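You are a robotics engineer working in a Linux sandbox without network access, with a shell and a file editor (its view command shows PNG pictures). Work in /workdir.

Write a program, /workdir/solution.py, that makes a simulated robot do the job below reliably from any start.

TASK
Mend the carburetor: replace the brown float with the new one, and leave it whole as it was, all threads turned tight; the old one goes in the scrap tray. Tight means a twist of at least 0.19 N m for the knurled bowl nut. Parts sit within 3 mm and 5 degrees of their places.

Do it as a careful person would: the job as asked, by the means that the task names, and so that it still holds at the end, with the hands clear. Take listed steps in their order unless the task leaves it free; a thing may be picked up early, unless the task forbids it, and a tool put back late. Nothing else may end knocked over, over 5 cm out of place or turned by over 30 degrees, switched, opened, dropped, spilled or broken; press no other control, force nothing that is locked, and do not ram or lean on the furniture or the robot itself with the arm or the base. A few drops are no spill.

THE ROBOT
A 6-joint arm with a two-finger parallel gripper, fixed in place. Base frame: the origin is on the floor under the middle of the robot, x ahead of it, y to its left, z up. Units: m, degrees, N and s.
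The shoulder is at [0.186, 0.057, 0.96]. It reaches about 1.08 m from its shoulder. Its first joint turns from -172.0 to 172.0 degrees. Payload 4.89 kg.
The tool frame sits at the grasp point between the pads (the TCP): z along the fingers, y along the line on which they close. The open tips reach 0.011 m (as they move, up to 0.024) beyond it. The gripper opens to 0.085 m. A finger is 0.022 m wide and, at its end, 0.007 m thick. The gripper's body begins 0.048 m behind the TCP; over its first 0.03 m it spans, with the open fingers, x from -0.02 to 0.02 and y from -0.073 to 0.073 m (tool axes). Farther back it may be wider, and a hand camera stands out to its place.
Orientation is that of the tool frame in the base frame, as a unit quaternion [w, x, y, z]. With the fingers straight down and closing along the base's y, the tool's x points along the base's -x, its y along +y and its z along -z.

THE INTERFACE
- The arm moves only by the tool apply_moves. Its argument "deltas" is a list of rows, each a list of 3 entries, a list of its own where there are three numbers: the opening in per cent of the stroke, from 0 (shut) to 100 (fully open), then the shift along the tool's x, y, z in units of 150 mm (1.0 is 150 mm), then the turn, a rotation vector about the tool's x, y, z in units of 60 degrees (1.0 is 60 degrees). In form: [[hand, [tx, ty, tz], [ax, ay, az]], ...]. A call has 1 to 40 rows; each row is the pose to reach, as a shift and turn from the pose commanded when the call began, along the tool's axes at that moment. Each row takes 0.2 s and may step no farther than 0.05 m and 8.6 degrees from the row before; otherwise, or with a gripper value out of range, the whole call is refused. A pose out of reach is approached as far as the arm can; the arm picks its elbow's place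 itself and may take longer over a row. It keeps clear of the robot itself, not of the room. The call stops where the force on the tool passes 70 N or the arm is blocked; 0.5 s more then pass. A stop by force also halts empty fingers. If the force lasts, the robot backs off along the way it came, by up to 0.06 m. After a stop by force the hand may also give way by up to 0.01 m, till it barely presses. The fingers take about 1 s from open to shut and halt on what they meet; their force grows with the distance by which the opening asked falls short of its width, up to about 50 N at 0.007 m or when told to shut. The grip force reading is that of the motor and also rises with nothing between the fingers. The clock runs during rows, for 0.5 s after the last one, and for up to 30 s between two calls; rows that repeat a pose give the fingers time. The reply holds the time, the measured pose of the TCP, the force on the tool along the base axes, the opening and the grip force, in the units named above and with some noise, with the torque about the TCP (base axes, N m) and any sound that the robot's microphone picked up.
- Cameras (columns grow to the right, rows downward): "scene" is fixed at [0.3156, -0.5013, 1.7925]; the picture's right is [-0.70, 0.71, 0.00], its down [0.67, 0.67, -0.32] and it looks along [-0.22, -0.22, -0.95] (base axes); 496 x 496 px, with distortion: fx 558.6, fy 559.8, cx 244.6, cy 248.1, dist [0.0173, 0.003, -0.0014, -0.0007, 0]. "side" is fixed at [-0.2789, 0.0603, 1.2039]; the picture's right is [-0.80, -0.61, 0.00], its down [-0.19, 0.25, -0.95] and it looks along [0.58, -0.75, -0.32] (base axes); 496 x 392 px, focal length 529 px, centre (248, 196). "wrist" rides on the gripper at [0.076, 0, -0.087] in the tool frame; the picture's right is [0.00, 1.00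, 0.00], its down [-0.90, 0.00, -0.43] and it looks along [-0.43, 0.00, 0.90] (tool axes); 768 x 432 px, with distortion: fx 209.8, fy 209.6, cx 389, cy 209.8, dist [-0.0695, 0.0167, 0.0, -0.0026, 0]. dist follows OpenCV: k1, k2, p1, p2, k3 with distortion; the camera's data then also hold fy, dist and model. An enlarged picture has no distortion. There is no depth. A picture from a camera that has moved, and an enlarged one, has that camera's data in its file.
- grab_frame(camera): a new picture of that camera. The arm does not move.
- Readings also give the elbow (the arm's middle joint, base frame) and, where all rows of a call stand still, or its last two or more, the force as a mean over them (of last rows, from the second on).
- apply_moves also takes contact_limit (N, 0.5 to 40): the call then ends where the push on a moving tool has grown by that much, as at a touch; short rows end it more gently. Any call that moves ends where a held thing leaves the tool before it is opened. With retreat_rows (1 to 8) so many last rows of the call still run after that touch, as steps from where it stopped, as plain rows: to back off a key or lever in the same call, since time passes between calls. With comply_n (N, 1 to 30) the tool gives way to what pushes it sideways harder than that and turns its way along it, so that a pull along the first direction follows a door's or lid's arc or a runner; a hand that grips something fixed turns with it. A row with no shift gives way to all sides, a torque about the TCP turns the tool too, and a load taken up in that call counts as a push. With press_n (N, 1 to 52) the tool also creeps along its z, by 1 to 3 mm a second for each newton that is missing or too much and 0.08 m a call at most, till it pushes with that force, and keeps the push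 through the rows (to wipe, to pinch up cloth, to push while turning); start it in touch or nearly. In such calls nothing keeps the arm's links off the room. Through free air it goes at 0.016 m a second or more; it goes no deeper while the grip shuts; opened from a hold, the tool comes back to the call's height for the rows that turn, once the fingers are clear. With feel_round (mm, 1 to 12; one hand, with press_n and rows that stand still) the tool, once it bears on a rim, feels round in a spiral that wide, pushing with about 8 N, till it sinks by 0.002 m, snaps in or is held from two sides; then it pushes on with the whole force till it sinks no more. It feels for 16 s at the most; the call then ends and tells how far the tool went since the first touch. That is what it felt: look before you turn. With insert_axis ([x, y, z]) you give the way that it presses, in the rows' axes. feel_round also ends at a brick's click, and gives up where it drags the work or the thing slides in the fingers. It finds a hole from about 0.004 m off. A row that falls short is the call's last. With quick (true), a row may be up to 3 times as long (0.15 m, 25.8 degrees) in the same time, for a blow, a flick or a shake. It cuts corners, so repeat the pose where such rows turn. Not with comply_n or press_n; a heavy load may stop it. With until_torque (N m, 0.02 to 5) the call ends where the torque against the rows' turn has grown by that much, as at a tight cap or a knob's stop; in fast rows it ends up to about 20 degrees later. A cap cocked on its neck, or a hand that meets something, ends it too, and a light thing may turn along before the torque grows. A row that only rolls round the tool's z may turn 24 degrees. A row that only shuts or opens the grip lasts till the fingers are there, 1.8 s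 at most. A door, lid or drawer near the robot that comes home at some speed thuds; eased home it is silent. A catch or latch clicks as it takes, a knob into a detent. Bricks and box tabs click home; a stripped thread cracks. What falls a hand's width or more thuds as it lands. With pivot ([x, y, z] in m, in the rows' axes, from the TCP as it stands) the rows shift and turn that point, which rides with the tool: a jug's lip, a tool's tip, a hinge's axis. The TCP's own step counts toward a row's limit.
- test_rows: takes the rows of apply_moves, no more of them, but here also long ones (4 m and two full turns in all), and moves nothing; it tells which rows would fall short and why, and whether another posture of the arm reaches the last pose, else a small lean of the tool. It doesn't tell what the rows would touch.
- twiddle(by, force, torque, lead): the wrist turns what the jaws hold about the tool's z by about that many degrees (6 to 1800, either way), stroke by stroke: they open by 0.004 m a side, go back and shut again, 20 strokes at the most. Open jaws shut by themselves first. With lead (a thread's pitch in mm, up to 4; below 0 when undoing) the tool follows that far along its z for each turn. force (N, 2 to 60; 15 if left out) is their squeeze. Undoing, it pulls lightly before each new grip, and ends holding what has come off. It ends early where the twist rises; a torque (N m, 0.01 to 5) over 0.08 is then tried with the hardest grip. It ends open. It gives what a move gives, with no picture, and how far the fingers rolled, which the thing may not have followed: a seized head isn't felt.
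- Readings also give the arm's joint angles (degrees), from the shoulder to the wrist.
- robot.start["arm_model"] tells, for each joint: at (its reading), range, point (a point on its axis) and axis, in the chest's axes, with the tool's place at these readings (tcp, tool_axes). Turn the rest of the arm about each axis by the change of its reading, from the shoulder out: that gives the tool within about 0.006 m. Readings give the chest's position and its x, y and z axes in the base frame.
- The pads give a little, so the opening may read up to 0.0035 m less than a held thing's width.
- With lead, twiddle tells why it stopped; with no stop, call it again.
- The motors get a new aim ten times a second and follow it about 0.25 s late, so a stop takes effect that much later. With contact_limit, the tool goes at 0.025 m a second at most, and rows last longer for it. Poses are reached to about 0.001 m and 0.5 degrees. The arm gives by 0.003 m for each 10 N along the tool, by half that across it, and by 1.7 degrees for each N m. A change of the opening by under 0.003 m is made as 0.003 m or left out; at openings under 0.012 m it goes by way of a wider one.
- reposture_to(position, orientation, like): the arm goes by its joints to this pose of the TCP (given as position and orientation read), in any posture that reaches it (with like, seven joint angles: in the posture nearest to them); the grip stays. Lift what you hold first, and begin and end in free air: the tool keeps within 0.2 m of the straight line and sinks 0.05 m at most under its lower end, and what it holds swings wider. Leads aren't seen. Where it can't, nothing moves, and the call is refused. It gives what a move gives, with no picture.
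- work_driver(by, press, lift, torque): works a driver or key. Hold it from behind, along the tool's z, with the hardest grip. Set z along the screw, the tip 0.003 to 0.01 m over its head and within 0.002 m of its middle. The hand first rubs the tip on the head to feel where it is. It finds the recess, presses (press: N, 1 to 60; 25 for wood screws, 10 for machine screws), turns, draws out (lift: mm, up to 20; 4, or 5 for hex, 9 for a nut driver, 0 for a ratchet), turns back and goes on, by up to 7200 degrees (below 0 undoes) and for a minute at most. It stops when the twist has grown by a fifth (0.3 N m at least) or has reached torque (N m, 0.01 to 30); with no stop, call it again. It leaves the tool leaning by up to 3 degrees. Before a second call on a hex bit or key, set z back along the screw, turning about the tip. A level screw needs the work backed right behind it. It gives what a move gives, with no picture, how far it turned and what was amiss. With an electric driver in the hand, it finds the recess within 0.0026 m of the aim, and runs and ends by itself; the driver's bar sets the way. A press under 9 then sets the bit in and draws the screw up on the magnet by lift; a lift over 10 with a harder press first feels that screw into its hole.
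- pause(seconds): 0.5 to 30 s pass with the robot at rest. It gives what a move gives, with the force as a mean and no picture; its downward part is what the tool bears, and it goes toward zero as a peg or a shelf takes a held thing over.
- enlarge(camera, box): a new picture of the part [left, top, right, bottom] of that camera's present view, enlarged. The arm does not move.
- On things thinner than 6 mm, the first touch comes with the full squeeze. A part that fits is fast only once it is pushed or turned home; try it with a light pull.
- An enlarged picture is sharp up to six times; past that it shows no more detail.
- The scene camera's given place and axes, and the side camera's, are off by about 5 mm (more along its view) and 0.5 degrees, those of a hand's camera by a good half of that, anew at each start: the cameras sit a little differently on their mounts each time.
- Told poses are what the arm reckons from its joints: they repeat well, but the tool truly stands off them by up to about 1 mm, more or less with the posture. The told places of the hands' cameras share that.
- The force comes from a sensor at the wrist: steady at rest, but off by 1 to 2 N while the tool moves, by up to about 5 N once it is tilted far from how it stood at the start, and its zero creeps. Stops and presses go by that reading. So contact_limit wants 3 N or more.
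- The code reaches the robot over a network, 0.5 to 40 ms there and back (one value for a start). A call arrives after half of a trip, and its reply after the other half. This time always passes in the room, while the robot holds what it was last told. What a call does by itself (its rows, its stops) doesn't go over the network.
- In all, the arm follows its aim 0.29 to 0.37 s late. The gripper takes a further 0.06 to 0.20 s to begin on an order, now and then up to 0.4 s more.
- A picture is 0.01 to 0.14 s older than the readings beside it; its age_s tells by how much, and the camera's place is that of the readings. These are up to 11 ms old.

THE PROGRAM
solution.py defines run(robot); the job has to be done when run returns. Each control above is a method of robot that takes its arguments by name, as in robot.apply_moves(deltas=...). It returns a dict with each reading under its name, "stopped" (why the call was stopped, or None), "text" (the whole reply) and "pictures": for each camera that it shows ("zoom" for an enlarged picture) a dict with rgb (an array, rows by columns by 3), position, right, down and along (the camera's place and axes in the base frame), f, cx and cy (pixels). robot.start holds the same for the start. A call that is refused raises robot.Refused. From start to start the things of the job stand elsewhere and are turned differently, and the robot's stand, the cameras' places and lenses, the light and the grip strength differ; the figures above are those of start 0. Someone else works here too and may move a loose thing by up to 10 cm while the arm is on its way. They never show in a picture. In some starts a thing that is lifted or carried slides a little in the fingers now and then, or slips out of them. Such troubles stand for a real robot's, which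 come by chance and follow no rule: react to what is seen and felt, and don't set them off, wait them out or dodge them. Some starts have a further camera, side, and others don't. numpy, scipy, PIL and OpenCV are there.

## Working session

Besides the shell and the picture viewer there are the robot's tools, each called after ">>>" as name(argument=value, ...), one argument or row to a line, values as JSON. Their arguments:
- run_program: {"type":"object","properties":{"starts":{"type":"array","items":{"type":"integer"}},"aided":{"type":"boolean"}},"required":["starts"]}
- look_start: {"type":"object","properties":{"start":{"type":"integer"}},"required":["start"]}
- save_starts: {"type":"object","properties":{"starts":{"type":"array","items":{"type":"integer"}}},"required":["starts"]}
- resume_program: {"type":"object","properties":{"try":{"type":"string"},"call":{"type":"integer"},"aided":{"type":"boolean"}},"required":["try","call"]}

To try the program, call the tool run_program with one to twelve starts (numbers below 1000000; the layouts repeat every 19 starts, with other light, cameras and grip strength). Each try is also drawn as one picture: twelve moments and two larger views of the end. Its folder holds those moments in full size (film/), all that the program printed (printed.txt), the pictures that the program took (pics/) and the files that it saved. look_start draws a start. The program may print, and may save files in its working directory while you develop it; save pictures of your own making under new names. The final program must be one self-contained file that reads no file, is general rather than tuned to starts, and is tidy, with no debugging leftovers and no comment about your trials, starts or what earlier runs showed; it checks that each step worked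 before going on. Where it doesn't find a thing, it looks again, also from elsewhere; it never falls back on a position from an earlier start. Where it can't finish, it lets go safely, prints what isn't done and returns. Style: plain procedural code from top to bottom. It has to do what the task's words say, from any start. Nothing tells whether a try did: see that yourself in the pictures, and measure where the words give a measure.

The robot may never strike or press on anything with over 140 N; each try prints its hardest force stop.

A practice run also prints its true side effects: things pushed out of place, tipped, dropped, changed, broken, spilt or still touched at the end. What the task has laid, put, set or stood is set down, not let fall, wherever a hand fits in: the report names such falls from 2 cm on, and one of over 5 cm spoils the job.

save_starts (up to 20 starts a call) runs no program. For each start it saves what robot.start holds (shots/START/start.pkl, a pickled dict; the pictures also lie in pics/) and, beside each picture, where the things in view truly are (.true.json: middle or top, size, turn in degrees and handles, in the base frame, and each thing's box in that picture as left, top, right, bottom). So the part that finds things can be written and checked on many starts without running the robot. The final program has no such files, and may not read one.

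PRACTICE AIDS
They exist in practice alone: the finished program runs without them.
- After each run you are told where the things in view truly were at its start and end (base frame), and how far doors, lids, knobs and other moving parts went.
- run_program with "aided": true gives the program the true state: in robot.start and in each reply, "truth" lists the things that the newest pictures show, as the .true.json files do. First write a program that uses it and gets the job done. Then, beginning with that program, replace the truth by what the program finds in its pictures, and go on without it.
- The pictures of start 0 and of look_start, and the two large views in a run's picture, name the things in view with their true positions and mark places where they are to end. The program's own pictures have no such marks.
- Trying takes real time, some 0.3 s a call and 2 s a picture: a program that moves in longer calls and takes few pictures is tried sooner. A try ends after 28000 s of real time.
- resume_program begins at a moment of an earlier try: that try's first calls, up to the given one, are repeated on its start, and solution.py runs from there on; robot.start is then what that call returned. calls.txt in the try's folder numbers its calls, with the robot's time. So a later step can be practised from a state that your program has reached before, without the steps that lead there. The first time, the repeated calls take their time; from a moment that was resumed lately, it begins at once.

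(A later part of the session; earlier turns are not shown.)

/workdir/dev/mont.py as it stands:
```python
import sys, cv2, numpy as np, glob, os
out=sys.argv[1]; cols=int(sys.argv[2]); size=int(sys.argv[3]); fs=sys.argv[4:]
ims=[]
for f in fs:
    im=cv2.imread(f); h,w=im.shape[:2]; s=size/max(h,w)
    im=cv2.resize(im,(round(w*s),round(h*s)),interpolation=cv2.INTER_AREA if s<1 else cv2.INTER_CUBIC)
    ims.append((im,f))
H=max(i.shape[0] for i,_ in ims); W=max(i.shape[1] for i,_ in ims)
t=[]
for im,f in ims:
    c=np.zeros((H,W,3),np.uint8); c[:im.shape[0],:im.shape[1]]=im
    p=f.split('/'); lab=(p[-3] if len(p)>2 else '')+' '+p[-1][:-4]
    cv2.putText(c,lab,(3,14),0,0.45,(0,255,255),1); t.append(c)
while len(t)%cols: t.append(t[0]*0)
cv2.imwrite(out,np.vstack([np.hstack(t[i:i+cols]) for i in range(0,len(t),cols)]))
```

View /tmp/m1.png

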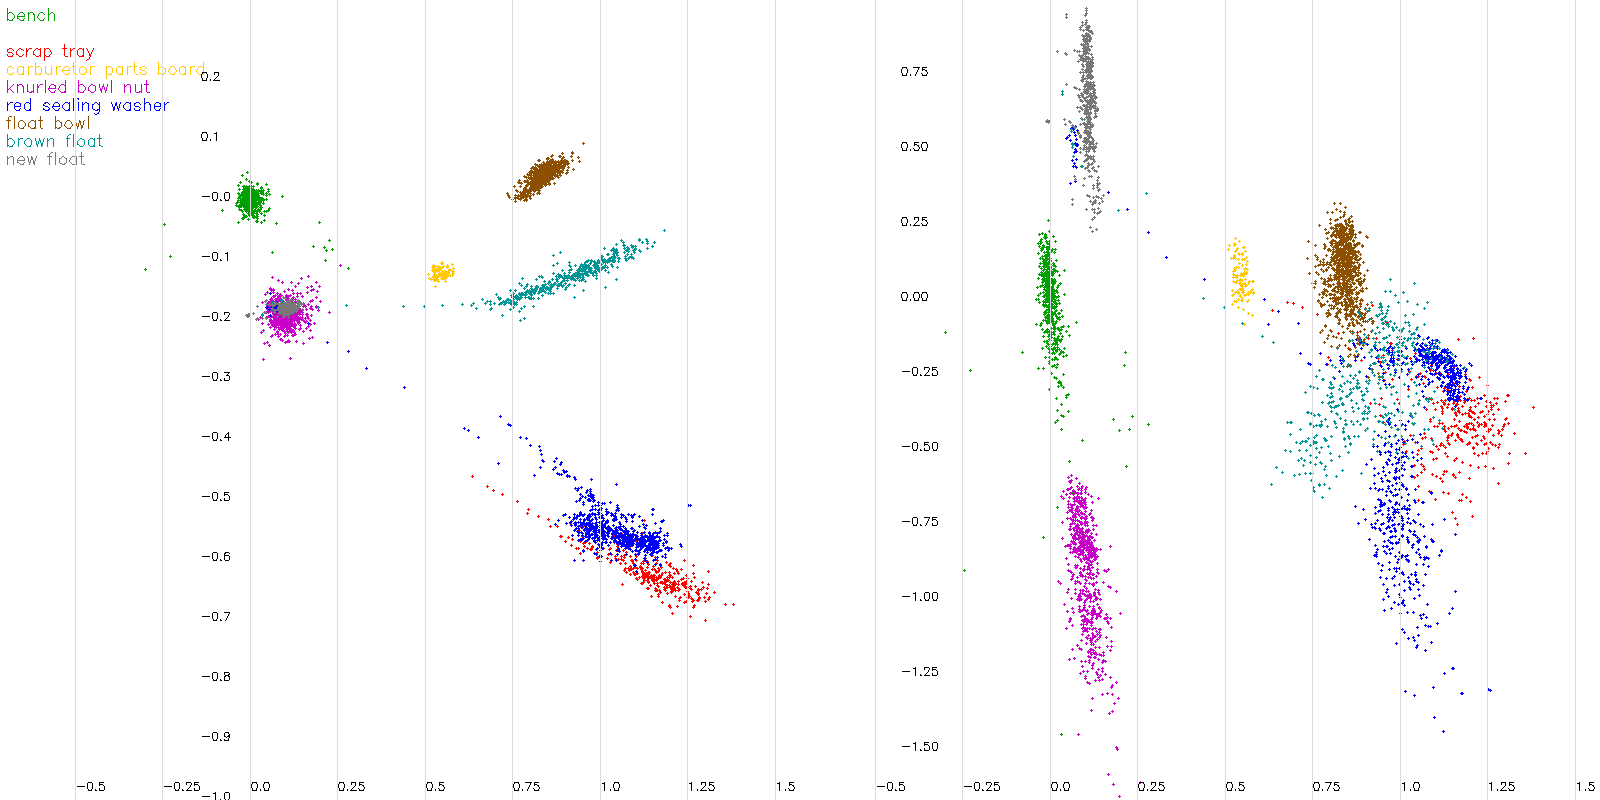

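```bash
cd /workdir && ls && ls dev && cat dev/core.py
```

```text
dev
pics
runs
shots
solution.py
start0
base.py
cols.py
core.py
dims.py
dims2.py
dims3.py
e1.py
e10.py
e11.py
e12.py
e2.py
e3.py
e4.py
e5.py
e6.py
e7.py
e8.py
e9.py
lay.py
lg.py
mont.py
slides.py
u.py
import itertools
import cv2
import numpy as np
from scipy.spatial.transform import Rotation

MM = 0.001
UP = np.array([0.0, 0.0, 1.0])

def unit(v):
    return v / np.linalg.norm(v, axis=-1, keepdims=True)

def turn(rotvec):
    return Rotation.from_rotvec(rotvec).as_matrix()

def tip_reach(gap):
    return np.interp(gap, [0.025, 0.04, 0.052, 0.066, 0.085], [0.024, 0.0228, 0.021, 0.018, 0.011])

def make_view(picture, hand=None):
    return {'rgb': picture['rgb'], 'origin': np.array(picture['position'], float),
            'axes': np.array([picture['right'], picture['down'], picture['along']], float),
            'f': np.array([picture['f'], picture.get('fy', picture['f'])], float),
            'c': np.array([picture['cx'], picture['cy']], float),
            'dist': np.array(picture.get('dist', np.zeros(5)), float), 'hand': hand}

def remounted(view, error):
    return dict(view, origin=view['origin'] + error[:3] @ view['axes'], axes=turn(error[3:]) @ view['axes'])

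def project(view, points):
    q = (points - view['origin']) @ view['axes'].T
    depth = np.maximum(q[..., 2], 0.005)
    x, y = q[..., 0] / depth, q[..., 1] / depth
    if view['dist'].any():
        k1, k2, p1, p2, k3 = view['dist']
        r2 = x * x + y * y
        s = 1 + r2 * (k1 + r2 * (k2 + r2 * k3))
        x, y = x * s + 2 * p1 * x * y + p2 * (r2 + 2 * x * x), y * s + p1 * (r2 + 2 * y * y) + 2 * p2 * x * y
    return np.stack([x, y], -1) * view['f'] + view['c']

def ray(view, pixels):
    flat = (np.reshape(pixels, (-1, 1, 2)) - view['c']) / view['f']
    flat = cv2.undistortPoints(flat, np.eye(3), view['dist']).reshape(np.shape(pixels))
    return unit(np.concatenate([flat, np.ones_like(flat[..., :1])], -1) @ view['axes'])

def on_level(view, pixels, z):
    d = ray(view, pixels)
    return view['origin'] + d * (z - view['origin'][2]) / np.minimum(d[..., 2:], -0.01)

def sample(image, pixels):
    flat = np.reshape(pixels, (-1, np.shape(pixels)[-2], 2)).astype(np.float32)
    return cv2.remap(image, flat, None, cv2.INTER_LINEAR).reshape(np.shape(pixels)[:-1] + image.shape[2:])

def hand_boxes(gap):
    half, tip = gap / 2, tip_reach(gap)
    boxes = [((-0.038, -0.038, -0.15), (0.038, 0.038, -0.072)), ((-0.02, -0.045, -0.08), (0.02, 0.045, -0.046))]
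    for s in (-1, 1):
        boxes += [((-0.0115, s * (half - 0.0003), tip - 0.04), (0.0115, s * (half + 0.007), tip + 0.0005)),
                  ((-0.011, s * half, tip - 0.04), (0.011, s * (half + 0.015), tip - 0.005)),
                  ((-0.02, s * (half - 0.001), -0.08), (0.02, s * (0.058 + 0.4 * half), tip - 0.05)),
                  ((-0.015, s * half, -0.05), (0.015, s * (half + 0.03), tip - 0.034))]
    return boxes

def open_area(view):
    if 'open' not in view:
        mask = np.zeros(view['rgb'].shape[:2], np.uint8)
        mask[3:-3, 3:-3] = 1
        if view['hand']:
            place, axes, gap = view['hand']
            for low, high in hand_boxes(gap):
                corners = place + np.array(list(itertools.product(*zip(low, high)))) @ axes.T
                pixels = np.clip(project(view, corners), -20000, 20000)
                cv2.fillConvexPoly(mask, cv2.convexHull(pixels.astype(np.int32)), 0)
        view['open'] = mask
    return view['open']

def make_shape(profiles, rims):
    solid = np.zeros((1500, 400), np.uint8)
    for profile in profiles:
        cv2.fillPoly(solid, [np.round(np.array(profile) * 10 + [0, 750]).astype(np.int32)], 1)
    return {'solid': cv2.erode(solid, np.ones((5, 5), np.uint8)), 'rims': np.array(rims, float) * MM}

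def frame_of(axis):
    x = unit(np.cross([0.02, 1.0, 0.013], axis)) if abs(axis[1]) < 0.9 else unit(np.cross([1.0, 0, 0], axis))
    return np.stack([x, np.cross(axis, x), axis], 1)

def visible_rims(shape, centre, axis, view, index=False):
    points, tangents, idx = [], [], []
    for i, (radius, z) in enumerate(shape['rims']):
        a = np.linspace(0, 2 * np.pi, int(24 + 3000 * radius), endpoint=False)
        points.append(np.stack([radius * np.cos(a), radius * np.sin(a), z + 0 * a], 1))
        tangents.append(np.stack([-np.sin(a), np.cos(a), 0 * a], 1)); idx.append(np.full(len(a), i))
    points, tangents, frame = np.vstack(points), np.vstack(tangents), frame_of(axis)
    eye = (view['origin'] - centre) @ frame
    sight = points[:, None] + unit(eye - points)[:, None] * np.arange(0.4, 70, 0.8)[:, None] * MM
    cell = np.stack([np.hypot(sight[..., 0], sight[..., 1]) * 1e4, sight[..., 2] * 1e4 + 750], -1)
    seen = ~sample(shape['solid'], cell).any(1)
    points, tangents = points @ frame.T, tangents @ frame.T
    pixels = project(view, centre + points)
    seen &= sample(open_area(view), pixels) > 0
    along = unit(project(view, centre + points + 1e-4 * tangents) - pixels)
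    if index: return points[seen], along[seen] @ [[0, 1], [-1, 0]], np.concatenate(idx)[seen]
    return points[seen], along[seen] @ [[0, 1], [-1, 0]]

def edge_strength(view, blur, pixels, normals):
    key = ('edges', blur)
    if key not in view:
        image = cv2.GaussianBlur(np.log(view['rgb'].astype(np.float32) + 25), (0, 0), blur)
        gx, gy = (cv2.Sobel(image, cv2.CV_32F, *d) * (blur * 2.5 / 8) for d in ((1, 0), (0, 1)))
        view[key] = np.dstack([(gx * gx).mean(2), (gx * gy).mean(2), (gy * gy).mean(2)])
    t, nx, ny = sample(view[key], pixels), normals[..., 0], normals[..., 1]
    return np.sqrt(np.maximum(t[..., 0] * nx * nx + 2 * t[..., 1] * nx * ny + t[..., 2] * ny * ny, 0))

def nearest_edges(view, points, normals, width):
    scale = view['f'][0] / np.linalg.norm(points.mean(0) - view['origin'])
    steps = np.linspace(-width, width, 41)
    pixels = project(view, points)
    strength = edge_strength(view, 1.5, pixels[:, None] + normals[:, None] * (steps * scale)[:, None], normals[:, None])
    strength = cv2.GaussianBlur(strength.astype(np.float32), (3, 3), 0)
    peak = (strength[:, 1:-1] > strength[:, :-2]) & (strength[:, 1:-1] >= strength[:, 2:])
    merit = peak * strength[:, 1:-1] / (strength[:, 1:-1] + 0.1) * np.exp(-(steps[1:-1] / width) ** 2 * 1.5)
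    k, rows = merit.argmax(1) + 1, np.arange(len(points))
    a, b, c = (strength[rows, k + i] for i in (-1, 0, 1))
    offset = steps[k] + np.clip((a - c) / (2 * (a - 2 * b + c) - 1e-9), -0.5, 0.5) * (steps[1] - steps[0])
    weight = peak.any(1) * np.clip((b - 0.02) / 0.08, 0, 1)
    return offset, weight, scale

def refine(shape, views, centre, axis, leeway, widths=(2.0, 1.2, 0.8, 0.5, 0.5)):
    """leeway: sigma of centre(3), tilt(3), mount(6)"""
    leeway = np.concatenate([leeway, np.zeros(12 - len(leeway))])
    free, x = np.flatnonzero(leeway), np.zeros(12)
    for width in np.array(widths) * MM:
        normal, gain = np.eye(len(free)), -x[free] / leeway[free]
        c, a = centre + x[:3], turn(x[3:6]) @ axis
        hits = count = 0
        for given in views:
            open_area(given); edge_strength(given, 1.5, np.zeros((1, 2)), np.zeros((1, 2)))
            view = remounted(given, x[6:])
            points, normals = visible_rims(shape, c, a, view)
            if len(points) < 12: continue
            offset, weight, scale = nearest_edges(view, c + points, normals, width)
            pixels = project(view, c + points)
            slopes = []
            for i in free:
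                d = np.zeros(12); d[i] = 0.01 * leeway[i]
                moved = project(remounted(given, x[6:] + d[6:]), c + d[:3] + points @ turn(d[3:6]).T)
                slopes.append(((moved - pixels) * normals).sum(1) / scale / 0.01)
            slopes = np.array(slopes)
            hits += (weight * (abs(offset) < 0.25 * MM)).sum(); count += len(points)
            weight = weight / (1 + (offset / (0.3 * width)) ** 2) / (0.4 * MM) ** 2
            normal += (slopes * weight) @ slopes.T
            gain += (slopes * weight) @ offset
        x[free] += np.linalg.solve(normal, gain) * leeway[free]
    return centre + x[:3], turn(x[3:6]) @ axis, hits / max(count, 40), x[6:]

def search(shape, view, centre, axis, across, deep, keep=1):
    """The likeliest centres within `across` sideways and `deep` along the line of sight."""
    points, normals = visible_rims(shape, centre, axis, view)
    if len(points) < 12: return [centre]
    points, normals = points[::2], normals[::2]
    sight = frame_of(unit(centre - view['origin']))
    step = max(0.5 * MM, across / 10)
    side = np.arange(-across, across + step / 2, step)
    shifts = np.array(list(itertools.product(side, side, np.linspace(-deep, deep, 2 * int(deep / 0.003) + 1)))) @ sight.T
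    blur = max(1.5, round(0.5 * step * view['f'][0] / np.linalg.norm(centre - view['origin'])))
    s = edge_strength(view, blur, project(view, centre + shifts[:, None] + points), normals)
    merit = (s / (s + 0.15)).mean(1)
    found = []
    for _ in range(keep):
        best = shifts[merit.argmax()]
        found.append(centre + best)
        merit[np.linalg.norm((shifts - best) @ sight * [1, 1, 0.2], axis=1) < 2.2 * step] = 0
    return found

def fit(shape, view, centre, axis, across, deep, tilt=0.0):
    leeway = [0.004] * 3 + [np.radians(tilt)] * 3
    fits = [refine(shape, [view], c, axis, leeway, (1.5, 1.0, 0.7, 0.5, 0.5)) for c in search(shape, view, centre, axis, across, deep, 3)]
    return max(fits, key=lambda f: f[2])

def calibrate(shape, views, guess):
    fits = [fit(shape, v, guess, UP, 0.008, 0.009) for v in views]
    A = np.vstack([np.hstack([np.eye(3)[:, :2], -v['axes'].T]) for v in views])
    x = np.linalg.lstsq(A, np.concatenate([f[0] - guess for f in fits]), rcond=None)[0]
    first = np.r_[x[2:], 0, 0, 0]
    centre, _, quality, error = refine(shape, [remounted(v, first) for v in views], guess + np.r_[x[:2], 0], UP, [0.003, 0.003, 0, 0, 0, 0] + [0.003] * 3 + [0.005] * 3, (1, 0.8, 0.5, 0.5, 0.5))
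    return centre, quality, first + error, [f[2] for f in fits]
```

```bash
cd /workdir && cat dev/base.py && cat dev/e12.py && cat dev/lg.py dev/lay.py dev/u.py
```

```text
import numpy as np, cv2
from scipy.spatial.transform import Rotation as Rot
np.set_printoptions(precision=4, suppress=True, linewidth=200)

S = {}

def quat_R(q):
    return Rot.from_quat([q[1], q[2], q[3], q[0]]).as_matrix()

def down_R(yaw, tilt=0.0):
    return Rot.from_euler('z', yaw, degrees=True).as_matrix() @ Rot.from_euler('y', -tilt, degrees=True).as_matrix() @ np.diag([-1.0, 1, -1])

def init(robot, g=None):
    S['robot'] = robot
    note(robot.start); resync()
    S['g'] = 100.0 * min(1, robot.start['finger_gap'] / 0.085) if g is None else g

def note(r):
    if 'position' in r:
        S['p'] = np.array(r['position'], float)
        S['R'] = quat_R(r['orientation'])
        S['last'] = r

def resync():
    S['cp'] = S['p'].copy(); S['cR'] = S['R'].copy()

def show(tag, r):
    note(r)
    skip = ('chest', 'elbow', 'joints allow')
    print(tag, '|', '; '.join(l for l in r['text'].split('\n') if not l.startswith(skip)), '| stopped' if r['stopped'] else '')
    return r

def rows_to(p, R, g, step=0.04, astep=8.0, hold=0):
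    d = S['cR'].T @ (np.array(p) - S['cp'])
    rv = Rot.from_matrix(S['cR'].T @ R).as_rotvec(degrees=True)
    n = int(max(1, np.ceil(np.linalg.norm(d) / step), np.ceil(np.linalg.norm(rv) / astep)))
    rows = [[float(g), (d * k / n / 0.15).tolist(), (rv * k / n / 60).tolist()] for k in range(1, n + 1)]
    return rows + [rows[-1]] * hold

def move(p=None, R=None, g=None, step=0.04, astep=8.0, hold=0, tag='move', **kw):
    p = S['cp'] if p is None else np.array(p, float)
    R = S['cR'] if R is None else R
    g = S['g'] if g is None else g
    rows = rows_to(p, R, g, step, astep, hold)
    r = S['robot'].apply_moves(deltas=rows, **kw)
    S['g'] = g
    show(tag, r)
    if r['stopped'] or 'press_n' in kw or 'comply_n' in kw or 'out of reach' in r['text']:
        d = p - S['cp']; n = np.linalg.norm(d)
        if n > 1e-6 and 'press_n' not in kw and 'comply_n' not in kw:
            S['cp'] = S['cp'] + d / n * ((S['p'] - S['cp']) @ d / n)
        else: resync()
    else:
        S['cp'] = p; S['cR'] = R
    return r

def grip(gap, hold=1):
    g = float(np.clip(gap / 0.085 * 100, 0, 100))
    r = S['robot'].apply_moves(deltas=[[g, [0, 0, 0], [0, 0, 0]]] * (1 + hold))
    S['g'] = g
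    return show('grip', r)

def project(pic, P):
    P = np.atleast_2d(P) - pic['position']
    z = P @ pic['along']; x = P @ pic['right'] / z; y = P @ pic['down'] / z
    if 'dist' in pic:
        k1, k2, p1, p2, k3 = pic['dist']
        r2 = x * x + y * y
        s = 1 + k1 * r2 + k2 * r2 ** 2 + k3 * r2 ** 3
        x, y = x * s + 2 * p1 * x * y + p2 * (r2 + 2 * x * x), y * s + p1 * (r2 + 2 * y * y) + 2 * p2 * x * y
    return np.stack([pic['cx'] + pic['f'] * x, pic['cy'] + pic.get('fy', pic['f']) * y], 1)

def cam_now(cam):
    pic = dict(S['robot'].start['pictures'][cam]) if 'pictures' in S['robot'].start and cam in S['robot'].start['pictures'] else None
    if pic is None:
        pic = S.setdefault('cam_' + cam, None) or S['robot'].grab_frame(camera=cam)['pictures'][cam]
        S['cam_' + cam] = pic
        pic = dict(pic)
    if cam == 'wrist':
        R = S['R']
        pic['position'] = S['p'] + R @ [0.076, 0, -0.087]
        pic['right'] = R[:, 1]; pic['down'] = R @ [-0.9026, 0, -0.4305]; pic['along'] = R @ [-0.4305, 0, 0.9026]
    return pic

def zoom_at(cam, P, mag=6):
    robot = S['robot']
    pic = cam_now(cam)
    u, v = project(pic, np.array(P, float))[0]
    h, w = pic['rgb'].shape[:2]
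    hw, hh = w / mag / 2, h / mag / 2
    u = min(max(u, hw), w - hw); v = min(max(v, hh), h - hh)
    r = robot.enlarge(camera=cam, box=[int(u - hw), int(v - hh), int(u + hw), int(v + hh)])
    S['truth'] = r.get('truth')
    return r['pictures']['zoom']

def tr(r=None):
    for t in (S.get('truth') if r is None else r.get('truth')) or []:
        if any(k in t['name'] for k in ('float', 'bowl', 'washer', 'carb')): print('    ', t['name'], t.get('centre'), t.get('size'), t.get('yaw'), t.get('tilt'), t.get('foot_top_z'))

def settle(p, R, tol=0.0002, atol=0.15):
    p = np.array(p, float)
    for i in range(4):
        e = p - S['p']; a = Rot.from_matrix(R @ S['R'].T).as_rotvec(degrees=True)
        if np.linalg.norm(e[:2]) < tol and np.linalg.norm(a) < atol: break
        S['cp'] = S['p'].copy(); S['cR'] = S['R'].copy()
        d = S['cR'].T @ e / 0.15; w = (S['cR'].T @ a / 60).tolist()
        rows = [[S['g'], (d + [0, 0, -0.003 / 0.15]).tolist(), w], [S['g'], d.tolist(), w], [S['g'], d.tolist(), w]]
        show('settle', S['robot'].apply_moves(deltas=rows))
    S['cp'] = p; S['cR'] = R
import pickle
Z = np.array([0,0,1.0])
T = {}
LOG = []
def keep(r):
    for t in r.get('truth') or []:
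        if 'centre' in t or t['name'] not in T or 'top' in t:
            if t['name']=='scrap tray': t = dict(t, centre=t.get('top') or t['centre'])
            T[t['name']] = t
def snap(tag, cam, P=None, mag=6):
    robot = S['robot']
    if P is None:
        r = robot.grab_frame(camera=cam); pic = r['pictures'][cam]; truth = r.get('truth')
    else:
        pic = zoom_at(cam, P, mag); truth = S['truth']
    keep({'truth': truth})
    meta = {k: v for k, v in pic.items() if k != 'rgb'}
    LOG.append(dict(tag=tag, cam=cam, meta=meta, p=S['p'].copy(), R=S['R'].copy(), gap=S['last']['finger_gap'], truth=truth, png=cv2.imencode('.png', pic['rgb'][:,:,::-1])[1].tobytes()))
    names = {t['name']: t for t in truth or []}
    return names
def pr(name, names):
    t = names.get(name)
    print('     >>', name, t and (t['centre'], t['tilt'], t['yaw']), ' rel', t and (S['R'].T @ (np.array(t['centre']) - S['p']) * 1000).round(1))
    return t
def radial(P): return np.degrees(np.arctan2(P[1], P[0] - 0.06))
def at(P, z): return np.array([P[0], P[1], z])
def reach(p, R):
    r = S['robot'].test_rows(deltas=rows_to(p, R, S['g'], 0.1, 20))
    return 'would fall short' not in r['text'] or 'none' in r['text'].split('would fall short')[1][:10], r['text']
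def lean_for(P, z):
    rad = np.hypot(P[0]-0.06, P[1])
    lim = np.interp(z, [0.77,0.84,0.9,0.95,1.0], [0.925,0.918,0.906,0.893,0.877]) - 0.006
    return max(0, np.ceil((rad - lim) / 0.004))
PARTS = {  # name: open, close, tcp above centre, height
 'knurled bowl nut': (0.040, 0.020, 0.0205, 0.015),
 'red sealing washer': (0.028, 0.0135, 0.020, 0.003),
 'float bowl': (0.066, 0.047, 0.013, 0.036),
 'brown float': (0.054, 0.036, 0.018, 0.02),
 'new float': (0.054, 0.036, 0.018, 0.02)}
def pick(name, near, yaw=None):
    op, cl, dz, h = PARTS[name]
    P = np.array(near, float)
    for i in range(4):
        R = down_R(radial(P), lean_for(P, 0.91))
        move(at(S['cp'], max(S['cp'][2], 0.91)), g=op/0.00085)
        move(at(P, 0.91), R)
        if P[2] < 0.8:
            R = down_R(radial(P), lean_for(P, 0.82))
            snap('high '+name, 'wrist')
            move(at(P, P[2]+h/2+0.06), R, step=0.004, contact_limit=6)
        names = snap('over '+name, 'wrist', P, 4)
        t = pr(name, names)
        if not t:
            names = snap('lost '+name, 'wrist'); t = pr(name, names)
        if not t:
            names = snap('lost '+name, 'scene'); t = pr(name, names)
        if not t: print('LOST', name); return False
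        Q = np.array(t['centre'])
        if np.linalg.norm((Q-P)[:2]) > 0.004:
            print('MOVED', name, P, Q); P = Q; continue
        if np.linalg.norm((Q-P)[:2]) > 0.001 or P[2] < 0.8: P = Q
        if t['tilt'] > 10 and t['tilt'] < 170: print('TIPPED', name); return False
        wash = name.endswith('washer') and P[2] < 0.75
        move(at(P, P[2] + dz - (0.003 if wash else 0)), R, step=0.003, contact_limit=4)
        t = pr(name, snap('down '+name, 'wrist', P, 5))
        if t and np.linalg.norm((np.array(t['centre'])-P)[:2]) > 0.004:
            print('MOVED late', name); P = np.array(t['centre']); continue
        r = grip(cl)
        pr(name, snap('gripped '+name, 'wrist', P, 5))
        if r['gripper_force'] > 5: return True
        print('MISSED', name)
    return False
def carry(name, P, R):
    for p, RR in ((at(S['cp'], 0.91), S['cR']), (at(P, 0.91), R)):
        r = move(p, RR, step=0.02)
        t = pr(name, snap('carry '+name, 'wrist', S['p'] + S['R'] @ [0,0,0.018], 4))
        if r['gripper_force'] < 5 or r['stopped']:
            print('DROPPED', name, r['text'].split('\n')[-1])
            S['robot'].pause(seconds=3)
            pr(name, snap('dropped '+name, 'wrist')); pr(name, snap('dropped '+name, 'scene'))
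            return None
    return t
def shift(name, src, dst, zc):
    op, cl, dz, h = PARTS[name]
    for i in range(4):
        if src is not None and not pick(name, src): return False
        lean = np.degrees(np.arccos(-S['cR'][2,2]))
        R = down_R(radial(dst), lean)
        t = carry(name, dst, R)
        if t is None:
            src = T[name]['centre']; continue
        off = np.array(t['centre']) - S['p']
        if np.linalg.norm(off[:2]) < 0.0012 and lean < 1: off[:2] = 0
        if zc < 0.8:
            move(at(dst, zc + 0.025) - off, R, step=0.02)
            pr(name, snap('low '+name, 'wrist', S['p'] + S['R'] @ [0,0,0.018], 4))
        for dx, dy in [(0,0),(1,0),(0,1),(-1,0),(0,-1),(1,1),(-1,1),(-1,-1),(1,-1)]:
            d = np.array([dx,dy,0])*0.001
            move(at(dst + d - off, S['cp'][2] + (0.002 if dx or dy else 0)), R)
            r = move(at(dst, zc - 0.003) + d - off, R, step=0.003, contact_limit=4)
            t = pr(name, snap('placed '+name, 'wrist', S['p'] + S['R'] @ [0,0,0.018], 4))
            if zc < 0.8 or t['centre'][2] < zc + 0.002: break
            print('NOT SEATED')
        if r['gripper_force'] < 5:
            print('DROPPED late', name)
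        if name.endswith('nut') and zc > 0.8: return True
        grip(op)
        move(at(S['cp'], zc + h/2 + 0.055))
        t = pr(name, snap('left '+name, 'wrist', at(dst, zc), 4))
        if t and np.linalg.norm(np.array(t['centre']) - at(dst, zc)) < (0.003 if zc > 0.8 else 0.02): return True
        src = T[name]['centre']
    return False

def run(robot):
    import io, contextlib
    buf = io.StringIO()
    try:
        with contextlib.redirect_stdout(buf): job(robot)
    finally:
        pickle.dump(LOG, open('log.pkl', 'wb')); open('out.txt', 'w').write(buf.getvalue())
        for l in buf.getvalue().split('\n'):
            if l[:4].isupper() and l[:4].isalpha() or l.startswith('NOT'): print(l[:90])

def job(robot):
    init(robot); keep(robot.start)
    snap('start', 'scene'); snap('start', 'wrist')
    C = np.array((T.get('knurled bowl nut') or T['float bowl'])['centre']); C[2] = 0
    snap('carb', 'scene', at(C, 0.84), 6)
    a = radial(C); e = np.array([np.cos(np.radians(a)), np.sin(np.radians(a)), 0]); l = np.cross(Z, e)
    R0 = down_R(a)
    move(at(C - 0.10*e, 1.04), R0)
    snap('survey', 'wrist'); snap('survey', 'wrist', at(C, 0.84), 6); snap('survey', 'scene')
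    move(at(C - 0.02*e, 0.93), R0)
    snap('near', 'wrist', at(C, 0.85), 5)
    for dy in (-70, 70, 0):
        move(at(C, 0.91), down_R(a + dy))
        snap('calib', 'wrist', at(C, 0.85), 5); snap('around', 'wrist')
    F = np.array(T['new float']['centre']); Tr = np.array(T['scrap tray']['centre'])
    spots = []
    for u in (0.13, 0.16, 0.2, 0.24):
        for v in (0, -0.07, 0.07, -0.14, 0.14):
            P = C - u*e + v*l
            if np.linalg.norm((P-F)[:2]) > 0.07 and np.linalg.norm((P-Tr)[:2]) > 0.125 and all(np.linalg.norm(P-q) > 0.069 for q in spots) and not (P[0] < 0.03 and P[1] < -0.4): spots.append(P)
    print(C, spots)
    NUT, WASH, BOWL, OLD, NEW = PARTS
    if not pick(NUT, at(C, 0.8545)): return
    for i in range(8):
        r = show('twiddle', robot.twiddle(by=-720, lead=-1, force=30, torque=1))
        resync()
        if 'come off' in r['text']: break
        move(at(C, S['p'][2]), R0, g=0.04/0.00085)
    S['g'] = 0.020/0.00085
    pr(NUT, snap('off', 'wrist', at(C, 0.86), 5))
    if not shift(NUT, None, spots[0], 0.7475): return
    if not shift(WASH, at(C, 0.8455), spots[1], 0.7415): return
    if not shift(BOWL, at(C, 0.826), spots[2], 0.758): return
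    snap('tray', 'scene'); snap('tray', 'wrist'); Tr2 = np.array(T['scrap tray']['centre'])
    if not shift(OLD, at(C, 0.822), at(Tr2, 0), 0.754): return
    move(at(S['cp'], 0.91)); move(at(C, 0.91), R0); snap('bare', 'wrist', at(C, 0.84), 5)
    if not shift(NEW, F, C, 0.822): return
    if not shift(BOWL, at(spots[2], 0.758), C, 0.826): return
    if not shift(WASH, at(spots[1], 0.7415), C, 0.8455): return
    if not shift(NUT, at(spots[0], 0.7475), C, 0.8605): return
    for i in range(10):
        r = show('twiddle', robot.twiddle(by=540, lead=1, force=20, torque=0.3))
        resync()
        move(at(C, S['p'][2]), R0, g=0.04/0.00085)
        pr(NUT, snap('screw', 'wrist', at(C, 0.86), 5))
        if 'rose' in r['text']: break
    move(at(C, 0.91), R0)
    pr(NUT, snap('end', 'wrist', at(C, 0.85), 5))
    move(at(C - 0.1*e, 1.0), R0)
    snap('end', 'scene')
    print('DONE')
import pickle, cv2, numpy as np, sys
np.set_printoptions(precision=4, suppress=True, linewidth=200)
def log(run):
    L = pickle.load(open(f'/workdir/runs/{run}/log.pkl','rb'))
    return L
def pic(e):
    p = dict(e['meta']); p['rgb'] = cv2.imdecode(np.frombuffer(e['png'],np.uint8),1)[:,:,::-1].copy()
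    for k in ('position','right','down','along','dist'):
        if k in p: p[k]=np.array(p[k],float)
    return p
def sheet(items, out, cols, size):
    ims=[]
    for im,lab in items:
        im=np.ascontiguousarray(im[:,:,::-1]); h,w=im.shape[:2]; s=size/w
        im=cv2.resize(im,(size,round(h*s)),interpolation=cv2.INTER_AREA if s<1 else cv2.INTER_CUBIC)
        cv2.putText(im,lab,(3,14),0,0.45,(0,255,255),1); ims.append(im)
    rows=[]
    for i in range(0,len(ims),cols):
        r=ims[i:i+cols]; H=max(x.shape[0] for x in r)
        c=np.zeros((H,size*cols,3),np.uint8)
        for j,x in enumerate(r): c[:x.shape[0],j*size:(j+1)*size]=x
        rows.append(c)
    cv2.imwrite(out,np.vstack(rows))
if __name__=='__main__':
    import re
    items=[]
    for run in sys.argv[4:]:
        for i,e in enumerate(log(run)):
            if re.search(sys.argv[3], e['tag']): items.append((pic(e)['rgb'], f"{run} {i} {e['tag']} {e['gap']}"))
    sheet(items,'/tmp/m1.png',int(sys.argv[1]),int(sys.argv[2])); print(len(items))
import pickle, json, numpy as np
for i in range(19):
    d=pickle.load(open(f'shots/{i}/start.pkl','rb'))
    t={}
    for cam in ('scene','wrist','side'):
        try:
            for x in json.load(open(f'shots/{i}/pics/000_{cam}.true.json'))['things']:
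                t.setdefault(x['name'],x)
        except FileNotFoundError: pass
    c=np.array((t.get('knurled bowl nut') or t['float bowl'])['centre'])
    def pol(p): 
        return '(%.3f,%4.0f)'%(np.hypot(p[0]-0.06,p[1]), np.degrees(np.arctan2(p[1],p[0]-0.06)))
    f=t['new float']['centre']; tr=t['scrap tray'].get('top') or t['scrap tray']['centre']; b=t.get('carburetor parts board',{'centre':[0,0]})['centre']
    lf=t.get('carburetor leaflet',{})
    print(i,'start',d['position'],pol(d['position']),'q',d['joint angles'][0],d['joint angles'][-1],'carb',c[:2],pol(c),'float',pol(f),'%.3f'%np.hypot(*(np.array(f)-c)[:2]),'tray',pol(tr),'board',pol(b), 'side' in d['pictures'], lf.get('centre'), lf.get('size'))
import json, numpy as np, cv2
np.set_printoptions(precision=4, suppress=True, linewidth=200)
def load(f):
    f=f.replace('.png','').replace('.json','')
    p=json.load(open(f+'.json'))
    for k in ('position','right','down','along','dist'):
        if k in p: p[k]=np.array(p[k],float)
    p['rgb']=cv2.imread(f+'.png')[:,:,::-1].copy()
    return p
def ray(p,u,v):
    x=(u-p['cx'])/p['f']; y=(v-p['cy'])/p.get('fy',p['f'])
    if 'dist' in p:
        x,y=cv2.undistortPoints(np.array([[[x,y]]],float),np.eye(3),p['dist'])[0,0]
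    return p['right']*x+p['down']*y+p['along']
def onz(p,u,v,z):
    d=ray(p,u,v); return p['position']+d*(z-p['position'][2])/d[2]
```

```bash
cd /workdir && python dev/lay.py; ls runs; cat dev/dims.py; cat shots/1/pics/000_scene.true.json | head -80
```

```text
0 start [0.3667, -0.3523, 1.1404] (0.467, -49) q -65.6 -65.6 carb [-0.02  -0.725] (0.729, -96) float (0.600, -94) 0.132 tray (0.744, -84) board (0.060, 180) True None None
1 start [0.636, -0.0117, 1.1001] (0.576,  -1) q -14.6 -14.6 carb [ 0.925 -0.07 ] (0.868,  -5) float (0.946,  -7) 0.090 tray (0.748,  -2) board (0.060, 180) True None None
2 start [0.4114, -0.4512, 1.1403] (0.572, -52) q -65.6 -65.6 carb [ 0.875 -0.22 ] (0.844, -15) float (0.843,  -5) 0.149 tray (0.699,  -7) board (0.060, 180) True None None
3 start [0.5546, -0.0815, 1.0856] (0.501,  -9) q -24.9 -24.9 carb [ 0.775 -0.07 ] (0.718,  -6) float (0.823,  -2) 0.116 tray (0.740,  15) board (0.753, -21) True None None
4 start [0.3621, -0.2536, 1.0958] (0.394, -40) q -59.9 -59.9 carb [ 0.775 -0.17 ] (0.735, -13) float (0.610,   3) 0.231 tray (0.721,   7) board (0.060, 180) True None None
5 start [0.4133, -0.1896, 1.0922] (0.401, -28) q -47.6 -47.7 carb [ 0.825 -0.17 ] (0.784, -13) float (0.651,  -2) 0.186 tray (0.770,   7) board (0.060, 180) True None None
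6 start [-0.3987, -0.6648, 1.1464] (0.808,-125) q -134.1 -134.1 carb [-0.02  -0.825] (0.829, -96) float (0.858, -88) 0.115 tray (0.844, -78) board (0.060, 180) True None None
7 start [-0.1597, -0.7593, 1.0776] (0.790,-106) q -115.9 -115.8 carb [-0.02  -0.775] (0.779, -96) float (0.642, -86) 0.184 tray (0.821, -87) board (0.813,-110) True [-0.132, -1.068, 0.873] [0.42, 0.193, 0.265]
8 start [0.5476, 0.0704, 1.068] (0.493,   8) q -7.5 -7.5 carb [ 0.875 -0.22 ] (0.844, -15) float (0.721, -16) 0.124 tray (0.860,  -5) board (0.060, 180) True None None
9 start [0.542, -0.1435, 1.1305] (0.503, -17) q -32.0 -32.0 carb [ 0.825 -0.07 ] (0.768,  -5) float (0.734,   5) 0.138 tray (0.788,  14) board (0.060, 180) True None None
10 start [0.5609, -0.0104, 1.1159] (0.501,  -1) q -16.7 -16.6 carb [ 0.875 -0.12 ] (0.824,  -8) float (0.640,   0) 0.212 tray (0.827,  10) board (0.060, 180) True None None
11 start [0.4777, -0.3213, 1.0979] (0.527, -38) q -52.3 -52.3 carb [ 0.875 -0.12 ] (0.824,  -8) float (0.874,   1) 0.142 tray (0.827,  10) board (0.060, 180) True None None
12 start [0.5275, -0.1895, 1.1245] (0.504, -22) q -37.5 -37.5 carb [ 0.775 -0.07 ] (0.718,  -6) float (0.741,   6) 0.151 tray (0.740,  15) board (0.060, 180) True None None
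13 start [0.386, 0.2839, 1.0903] (0.432,  41) q 22.9 23.1 carb [ 0.825 -0.17 ] (0.784, -13) float (0.643,   1) 0.222 tray (0.770,   7) board (0.060, 180) True None None
14 start [-0.3497, -0.6924, 1.1466] (0.805,-121) q -130.2 -130.2 carb [-0.02  -0.875] (0.879, -95) float (0.950, -86) 0.161 tray (0.893, -78) board (0.060, 180) True None None
15 start [0.3357, -0.4311, 1.0899] (0.512, -57) q -72.6 -72.7 carb [ 0.825 -0.17 ] (0.784, -13) float (0.648, -10) 0.139 tray (0.702,   2) board (0.060, 180) True None None
16 start [0.5564, 0.0643, 1.1087] (0.501,   7) q -8.1 -8.1 carb [ 0.825 -0.17 ] (0.784, -13) float (0.662,  -8) 0.137 tray (0.770,   7) board (0.060, 180) True None None
17 start [0.5479, 0.2004, 1.1219] (0.527,  22) q 7.6 7.6 carb [ 0.875 -0.12 ] (0.824,  -8) float (0.776,   2) 0.154 tray (0.827,  10) board (0.060, 180) True None None
18 start [0.5515, -0.3351, 1.0397] (0.595, -34) q -47.3 -47.3 carb [ 0.875 -0.07 ] (0.818,  -5) float (0.802,   3) 0.111 tray (0.703,   7) board (0.847, -18) True None None
002_start0
003_start3
004_start3
005_start3
006_start3
007_start3
008_start3
009_start3
010_start0
011_start3
012_start3
013_start2
013_start4
013_start5
013_start8
014_start10
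014_start11
014_start12
014_start13
014_start15
014_start16
014_start17
014_start18
014_start6
014_start7
014_start8
014_start9
import sys; sys.path.insert(0,'dev')
from lg import *
from core import *
NUT=[(3,0),(7.2,0),(7.2,5),(12.2,5),(12.2,14.3),(11.5,15),(3.3,15)]
WASH=[(3.5,0),(9,0),(9,3),(3.5,3)]
BOWL=[(24,0),(26.5,0),(26.5,1.5),(25.5,2.5),(25.5,28.5),(22.5,32),(6,32),(5,36),(3.5,36),(3.5,30),(24,28)]
FLOAT=[(7,0),(18,0),(20,2),(20,18),(18,20),(7.2,20),(7,19)]
BODY=[(0,-6),(28.3,-6),(28.3,-1),(27.5,-1),(27.5,0),(23.5,0),(23.5,6),(21.5,6),(21.5,0),(10,0),(10,4),(6,4),(6,26),(4,29),(3,29),(3,49),(2.3,50),(0,50)]
def up(p,z): return [(r,h+z) for r,h in p]
def view(e): return make_view(pic(e),(e['p'],e['R'],e['gap']))
def draw(v,shape,c,a):
    im=(255*(v['rgb']/255.)**0.7).astype(np.uint8).copy(); im[open_area(v)==0]//=np.array([1,2,2],np.uint8)
    p,n=visible_rims(shape,c,a,v)
    for u in project(v,c+p): cv2.circle(im,tuple((u*8).round().astype(int)),8,(0,255,255),-1,cv2.LINE_AA,3)
    return im

RUNS=['013_start4','013_start5','014_start8','014_start9','014_start13','014_start18','014_start10','014_start12','014_start11','014_start16','014_start17']
def ring_stats(shape, obs):
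    acc={}
    for v,c,a in obs:
        p,n,idx=visible_rims(shape,c,a,v,True)
        if len(p)<12: continue
        off,w,scale=nearest_edges(v,c+p,n,0.0007)
        rad=unit(p-np.outer(p@a,a)); px=project(v,c+p)
        jr=((project(v,c+p+1e-4*rad)-px)*n).sum(1)/scale/1e-4; jz=((project(v,c+p+1e-4*a)-px)*n).sum(1)/scale/1e-4
        for i in set(idx): acc.setdefault(i,[]).append(np.c_[jr,jz,off,w][idx==i])
    for i in sorted(acc):
        d=np.vstack(acc[i]); x=np.zeros(2)
        for k in range(10):
            r=d[:,2]-d[:,:2]@x; w=d[:,3]/(1+(r/0.00015)**2)
            x=np.linalg.solve((d[:,:2].T*w)@d[:,:2]+0.002*w.sum()*np.eye(2)+1e-9*np.eye(2),(d[:,:2].T*w)@d[:,2])
        print('  rim',shape['rims'][i]*1000,'->',(shape['rims'][i]*1000+x*1000).round(2),'n',len(d),'hit %.2f'%(d[:,3]*(abs(r)<0.0002)).mean(), 'mean off %.2f'%(1000*np.average(d[:,2],weights=w+1e-9)))
if __name__=='__main__':
    prof=[up(NUT,39),up(WASH,36),BOWL,BODY]
    whole=make_shape(prof,up(NUT[3:],39)+BOWL[1:6]+BODY[1:4]+[BODY[-2]])
    obs=[]; cal={}
    for run in RUNS:
        L=log(run); t={t['name']:t for t in L[7]['truth']}['knurled bowl nut']['centre']
        C=np.array([t[0],t[1],0.808])
        vs=[view(e) for e in L[:15] if e['tag'] in('near','calib','down knurled bowl nut')]
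        c,q,e,qs=calibrate(whole,vs,C)
        print(run,((c-C)*1000).round(2),round(q,2),(e[:3]*1000).round(2),np.degrees(e[3:]).round(2), np.round(qs,2))
        obs+=[(remounted(v,e),c,UP) for v in vs]; cal[run]=(c,e)
    ring_stats(whole,obs); pickle.dump(cal,open('/tmp/cal.pkl','wb'))
{"time_s": 0.0, "things": [{"name": "new float", "centre": [0.998, -0.123, 0.75], "size": [0.04, 0.04, 0.02], "yaw": 71.0, "tilt": 0, "foot_top_z": [0.74, 0.76], "box": [208, 161, 231, 185]}, {"name": "float bowl", "centre": [0.925, -0.07, 0.826], "size": [0.052, 0.052, 0.036], "yaw": -90.0, "tilt": 0, "foot_top_z": [0.808, 0.844], "box": [169, 183, 202, 219]}, {"name": "knurled bowl nut", "centre": [0.925, -0.07, 0.854], "size": [0.025, 0.025, 0.015], "yaw": -90.0, "tilt": 0, "foot_top_z": [0.847, 0.862], "box": [176, 185, 192, 202]}, {"name": "scrap tray", "top": [0.807, -0.032, 0.744], "size": [0.12, 0.09], "yaw": 122.0}, {"name": "scrap tray", "centre": [0.807, -0.032, 0.755], "size": [0.13, 0.1, 0.03], "yaw": 122.0, "tilt": 0, "foot_top_z": [0.74, 0.77], "box": [119, 236, 212, 323]}]}
```

```bash
cd /workdir && python dev/mont.py /tmp/m1.png 5 380 $(for i in 0 1 2 3 4 5 6 7 8 9 10 11 12 13 14 15 16 17 18; do echo shots/$i/pics/000_scene.png; done)
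```

```text
(no output)
```

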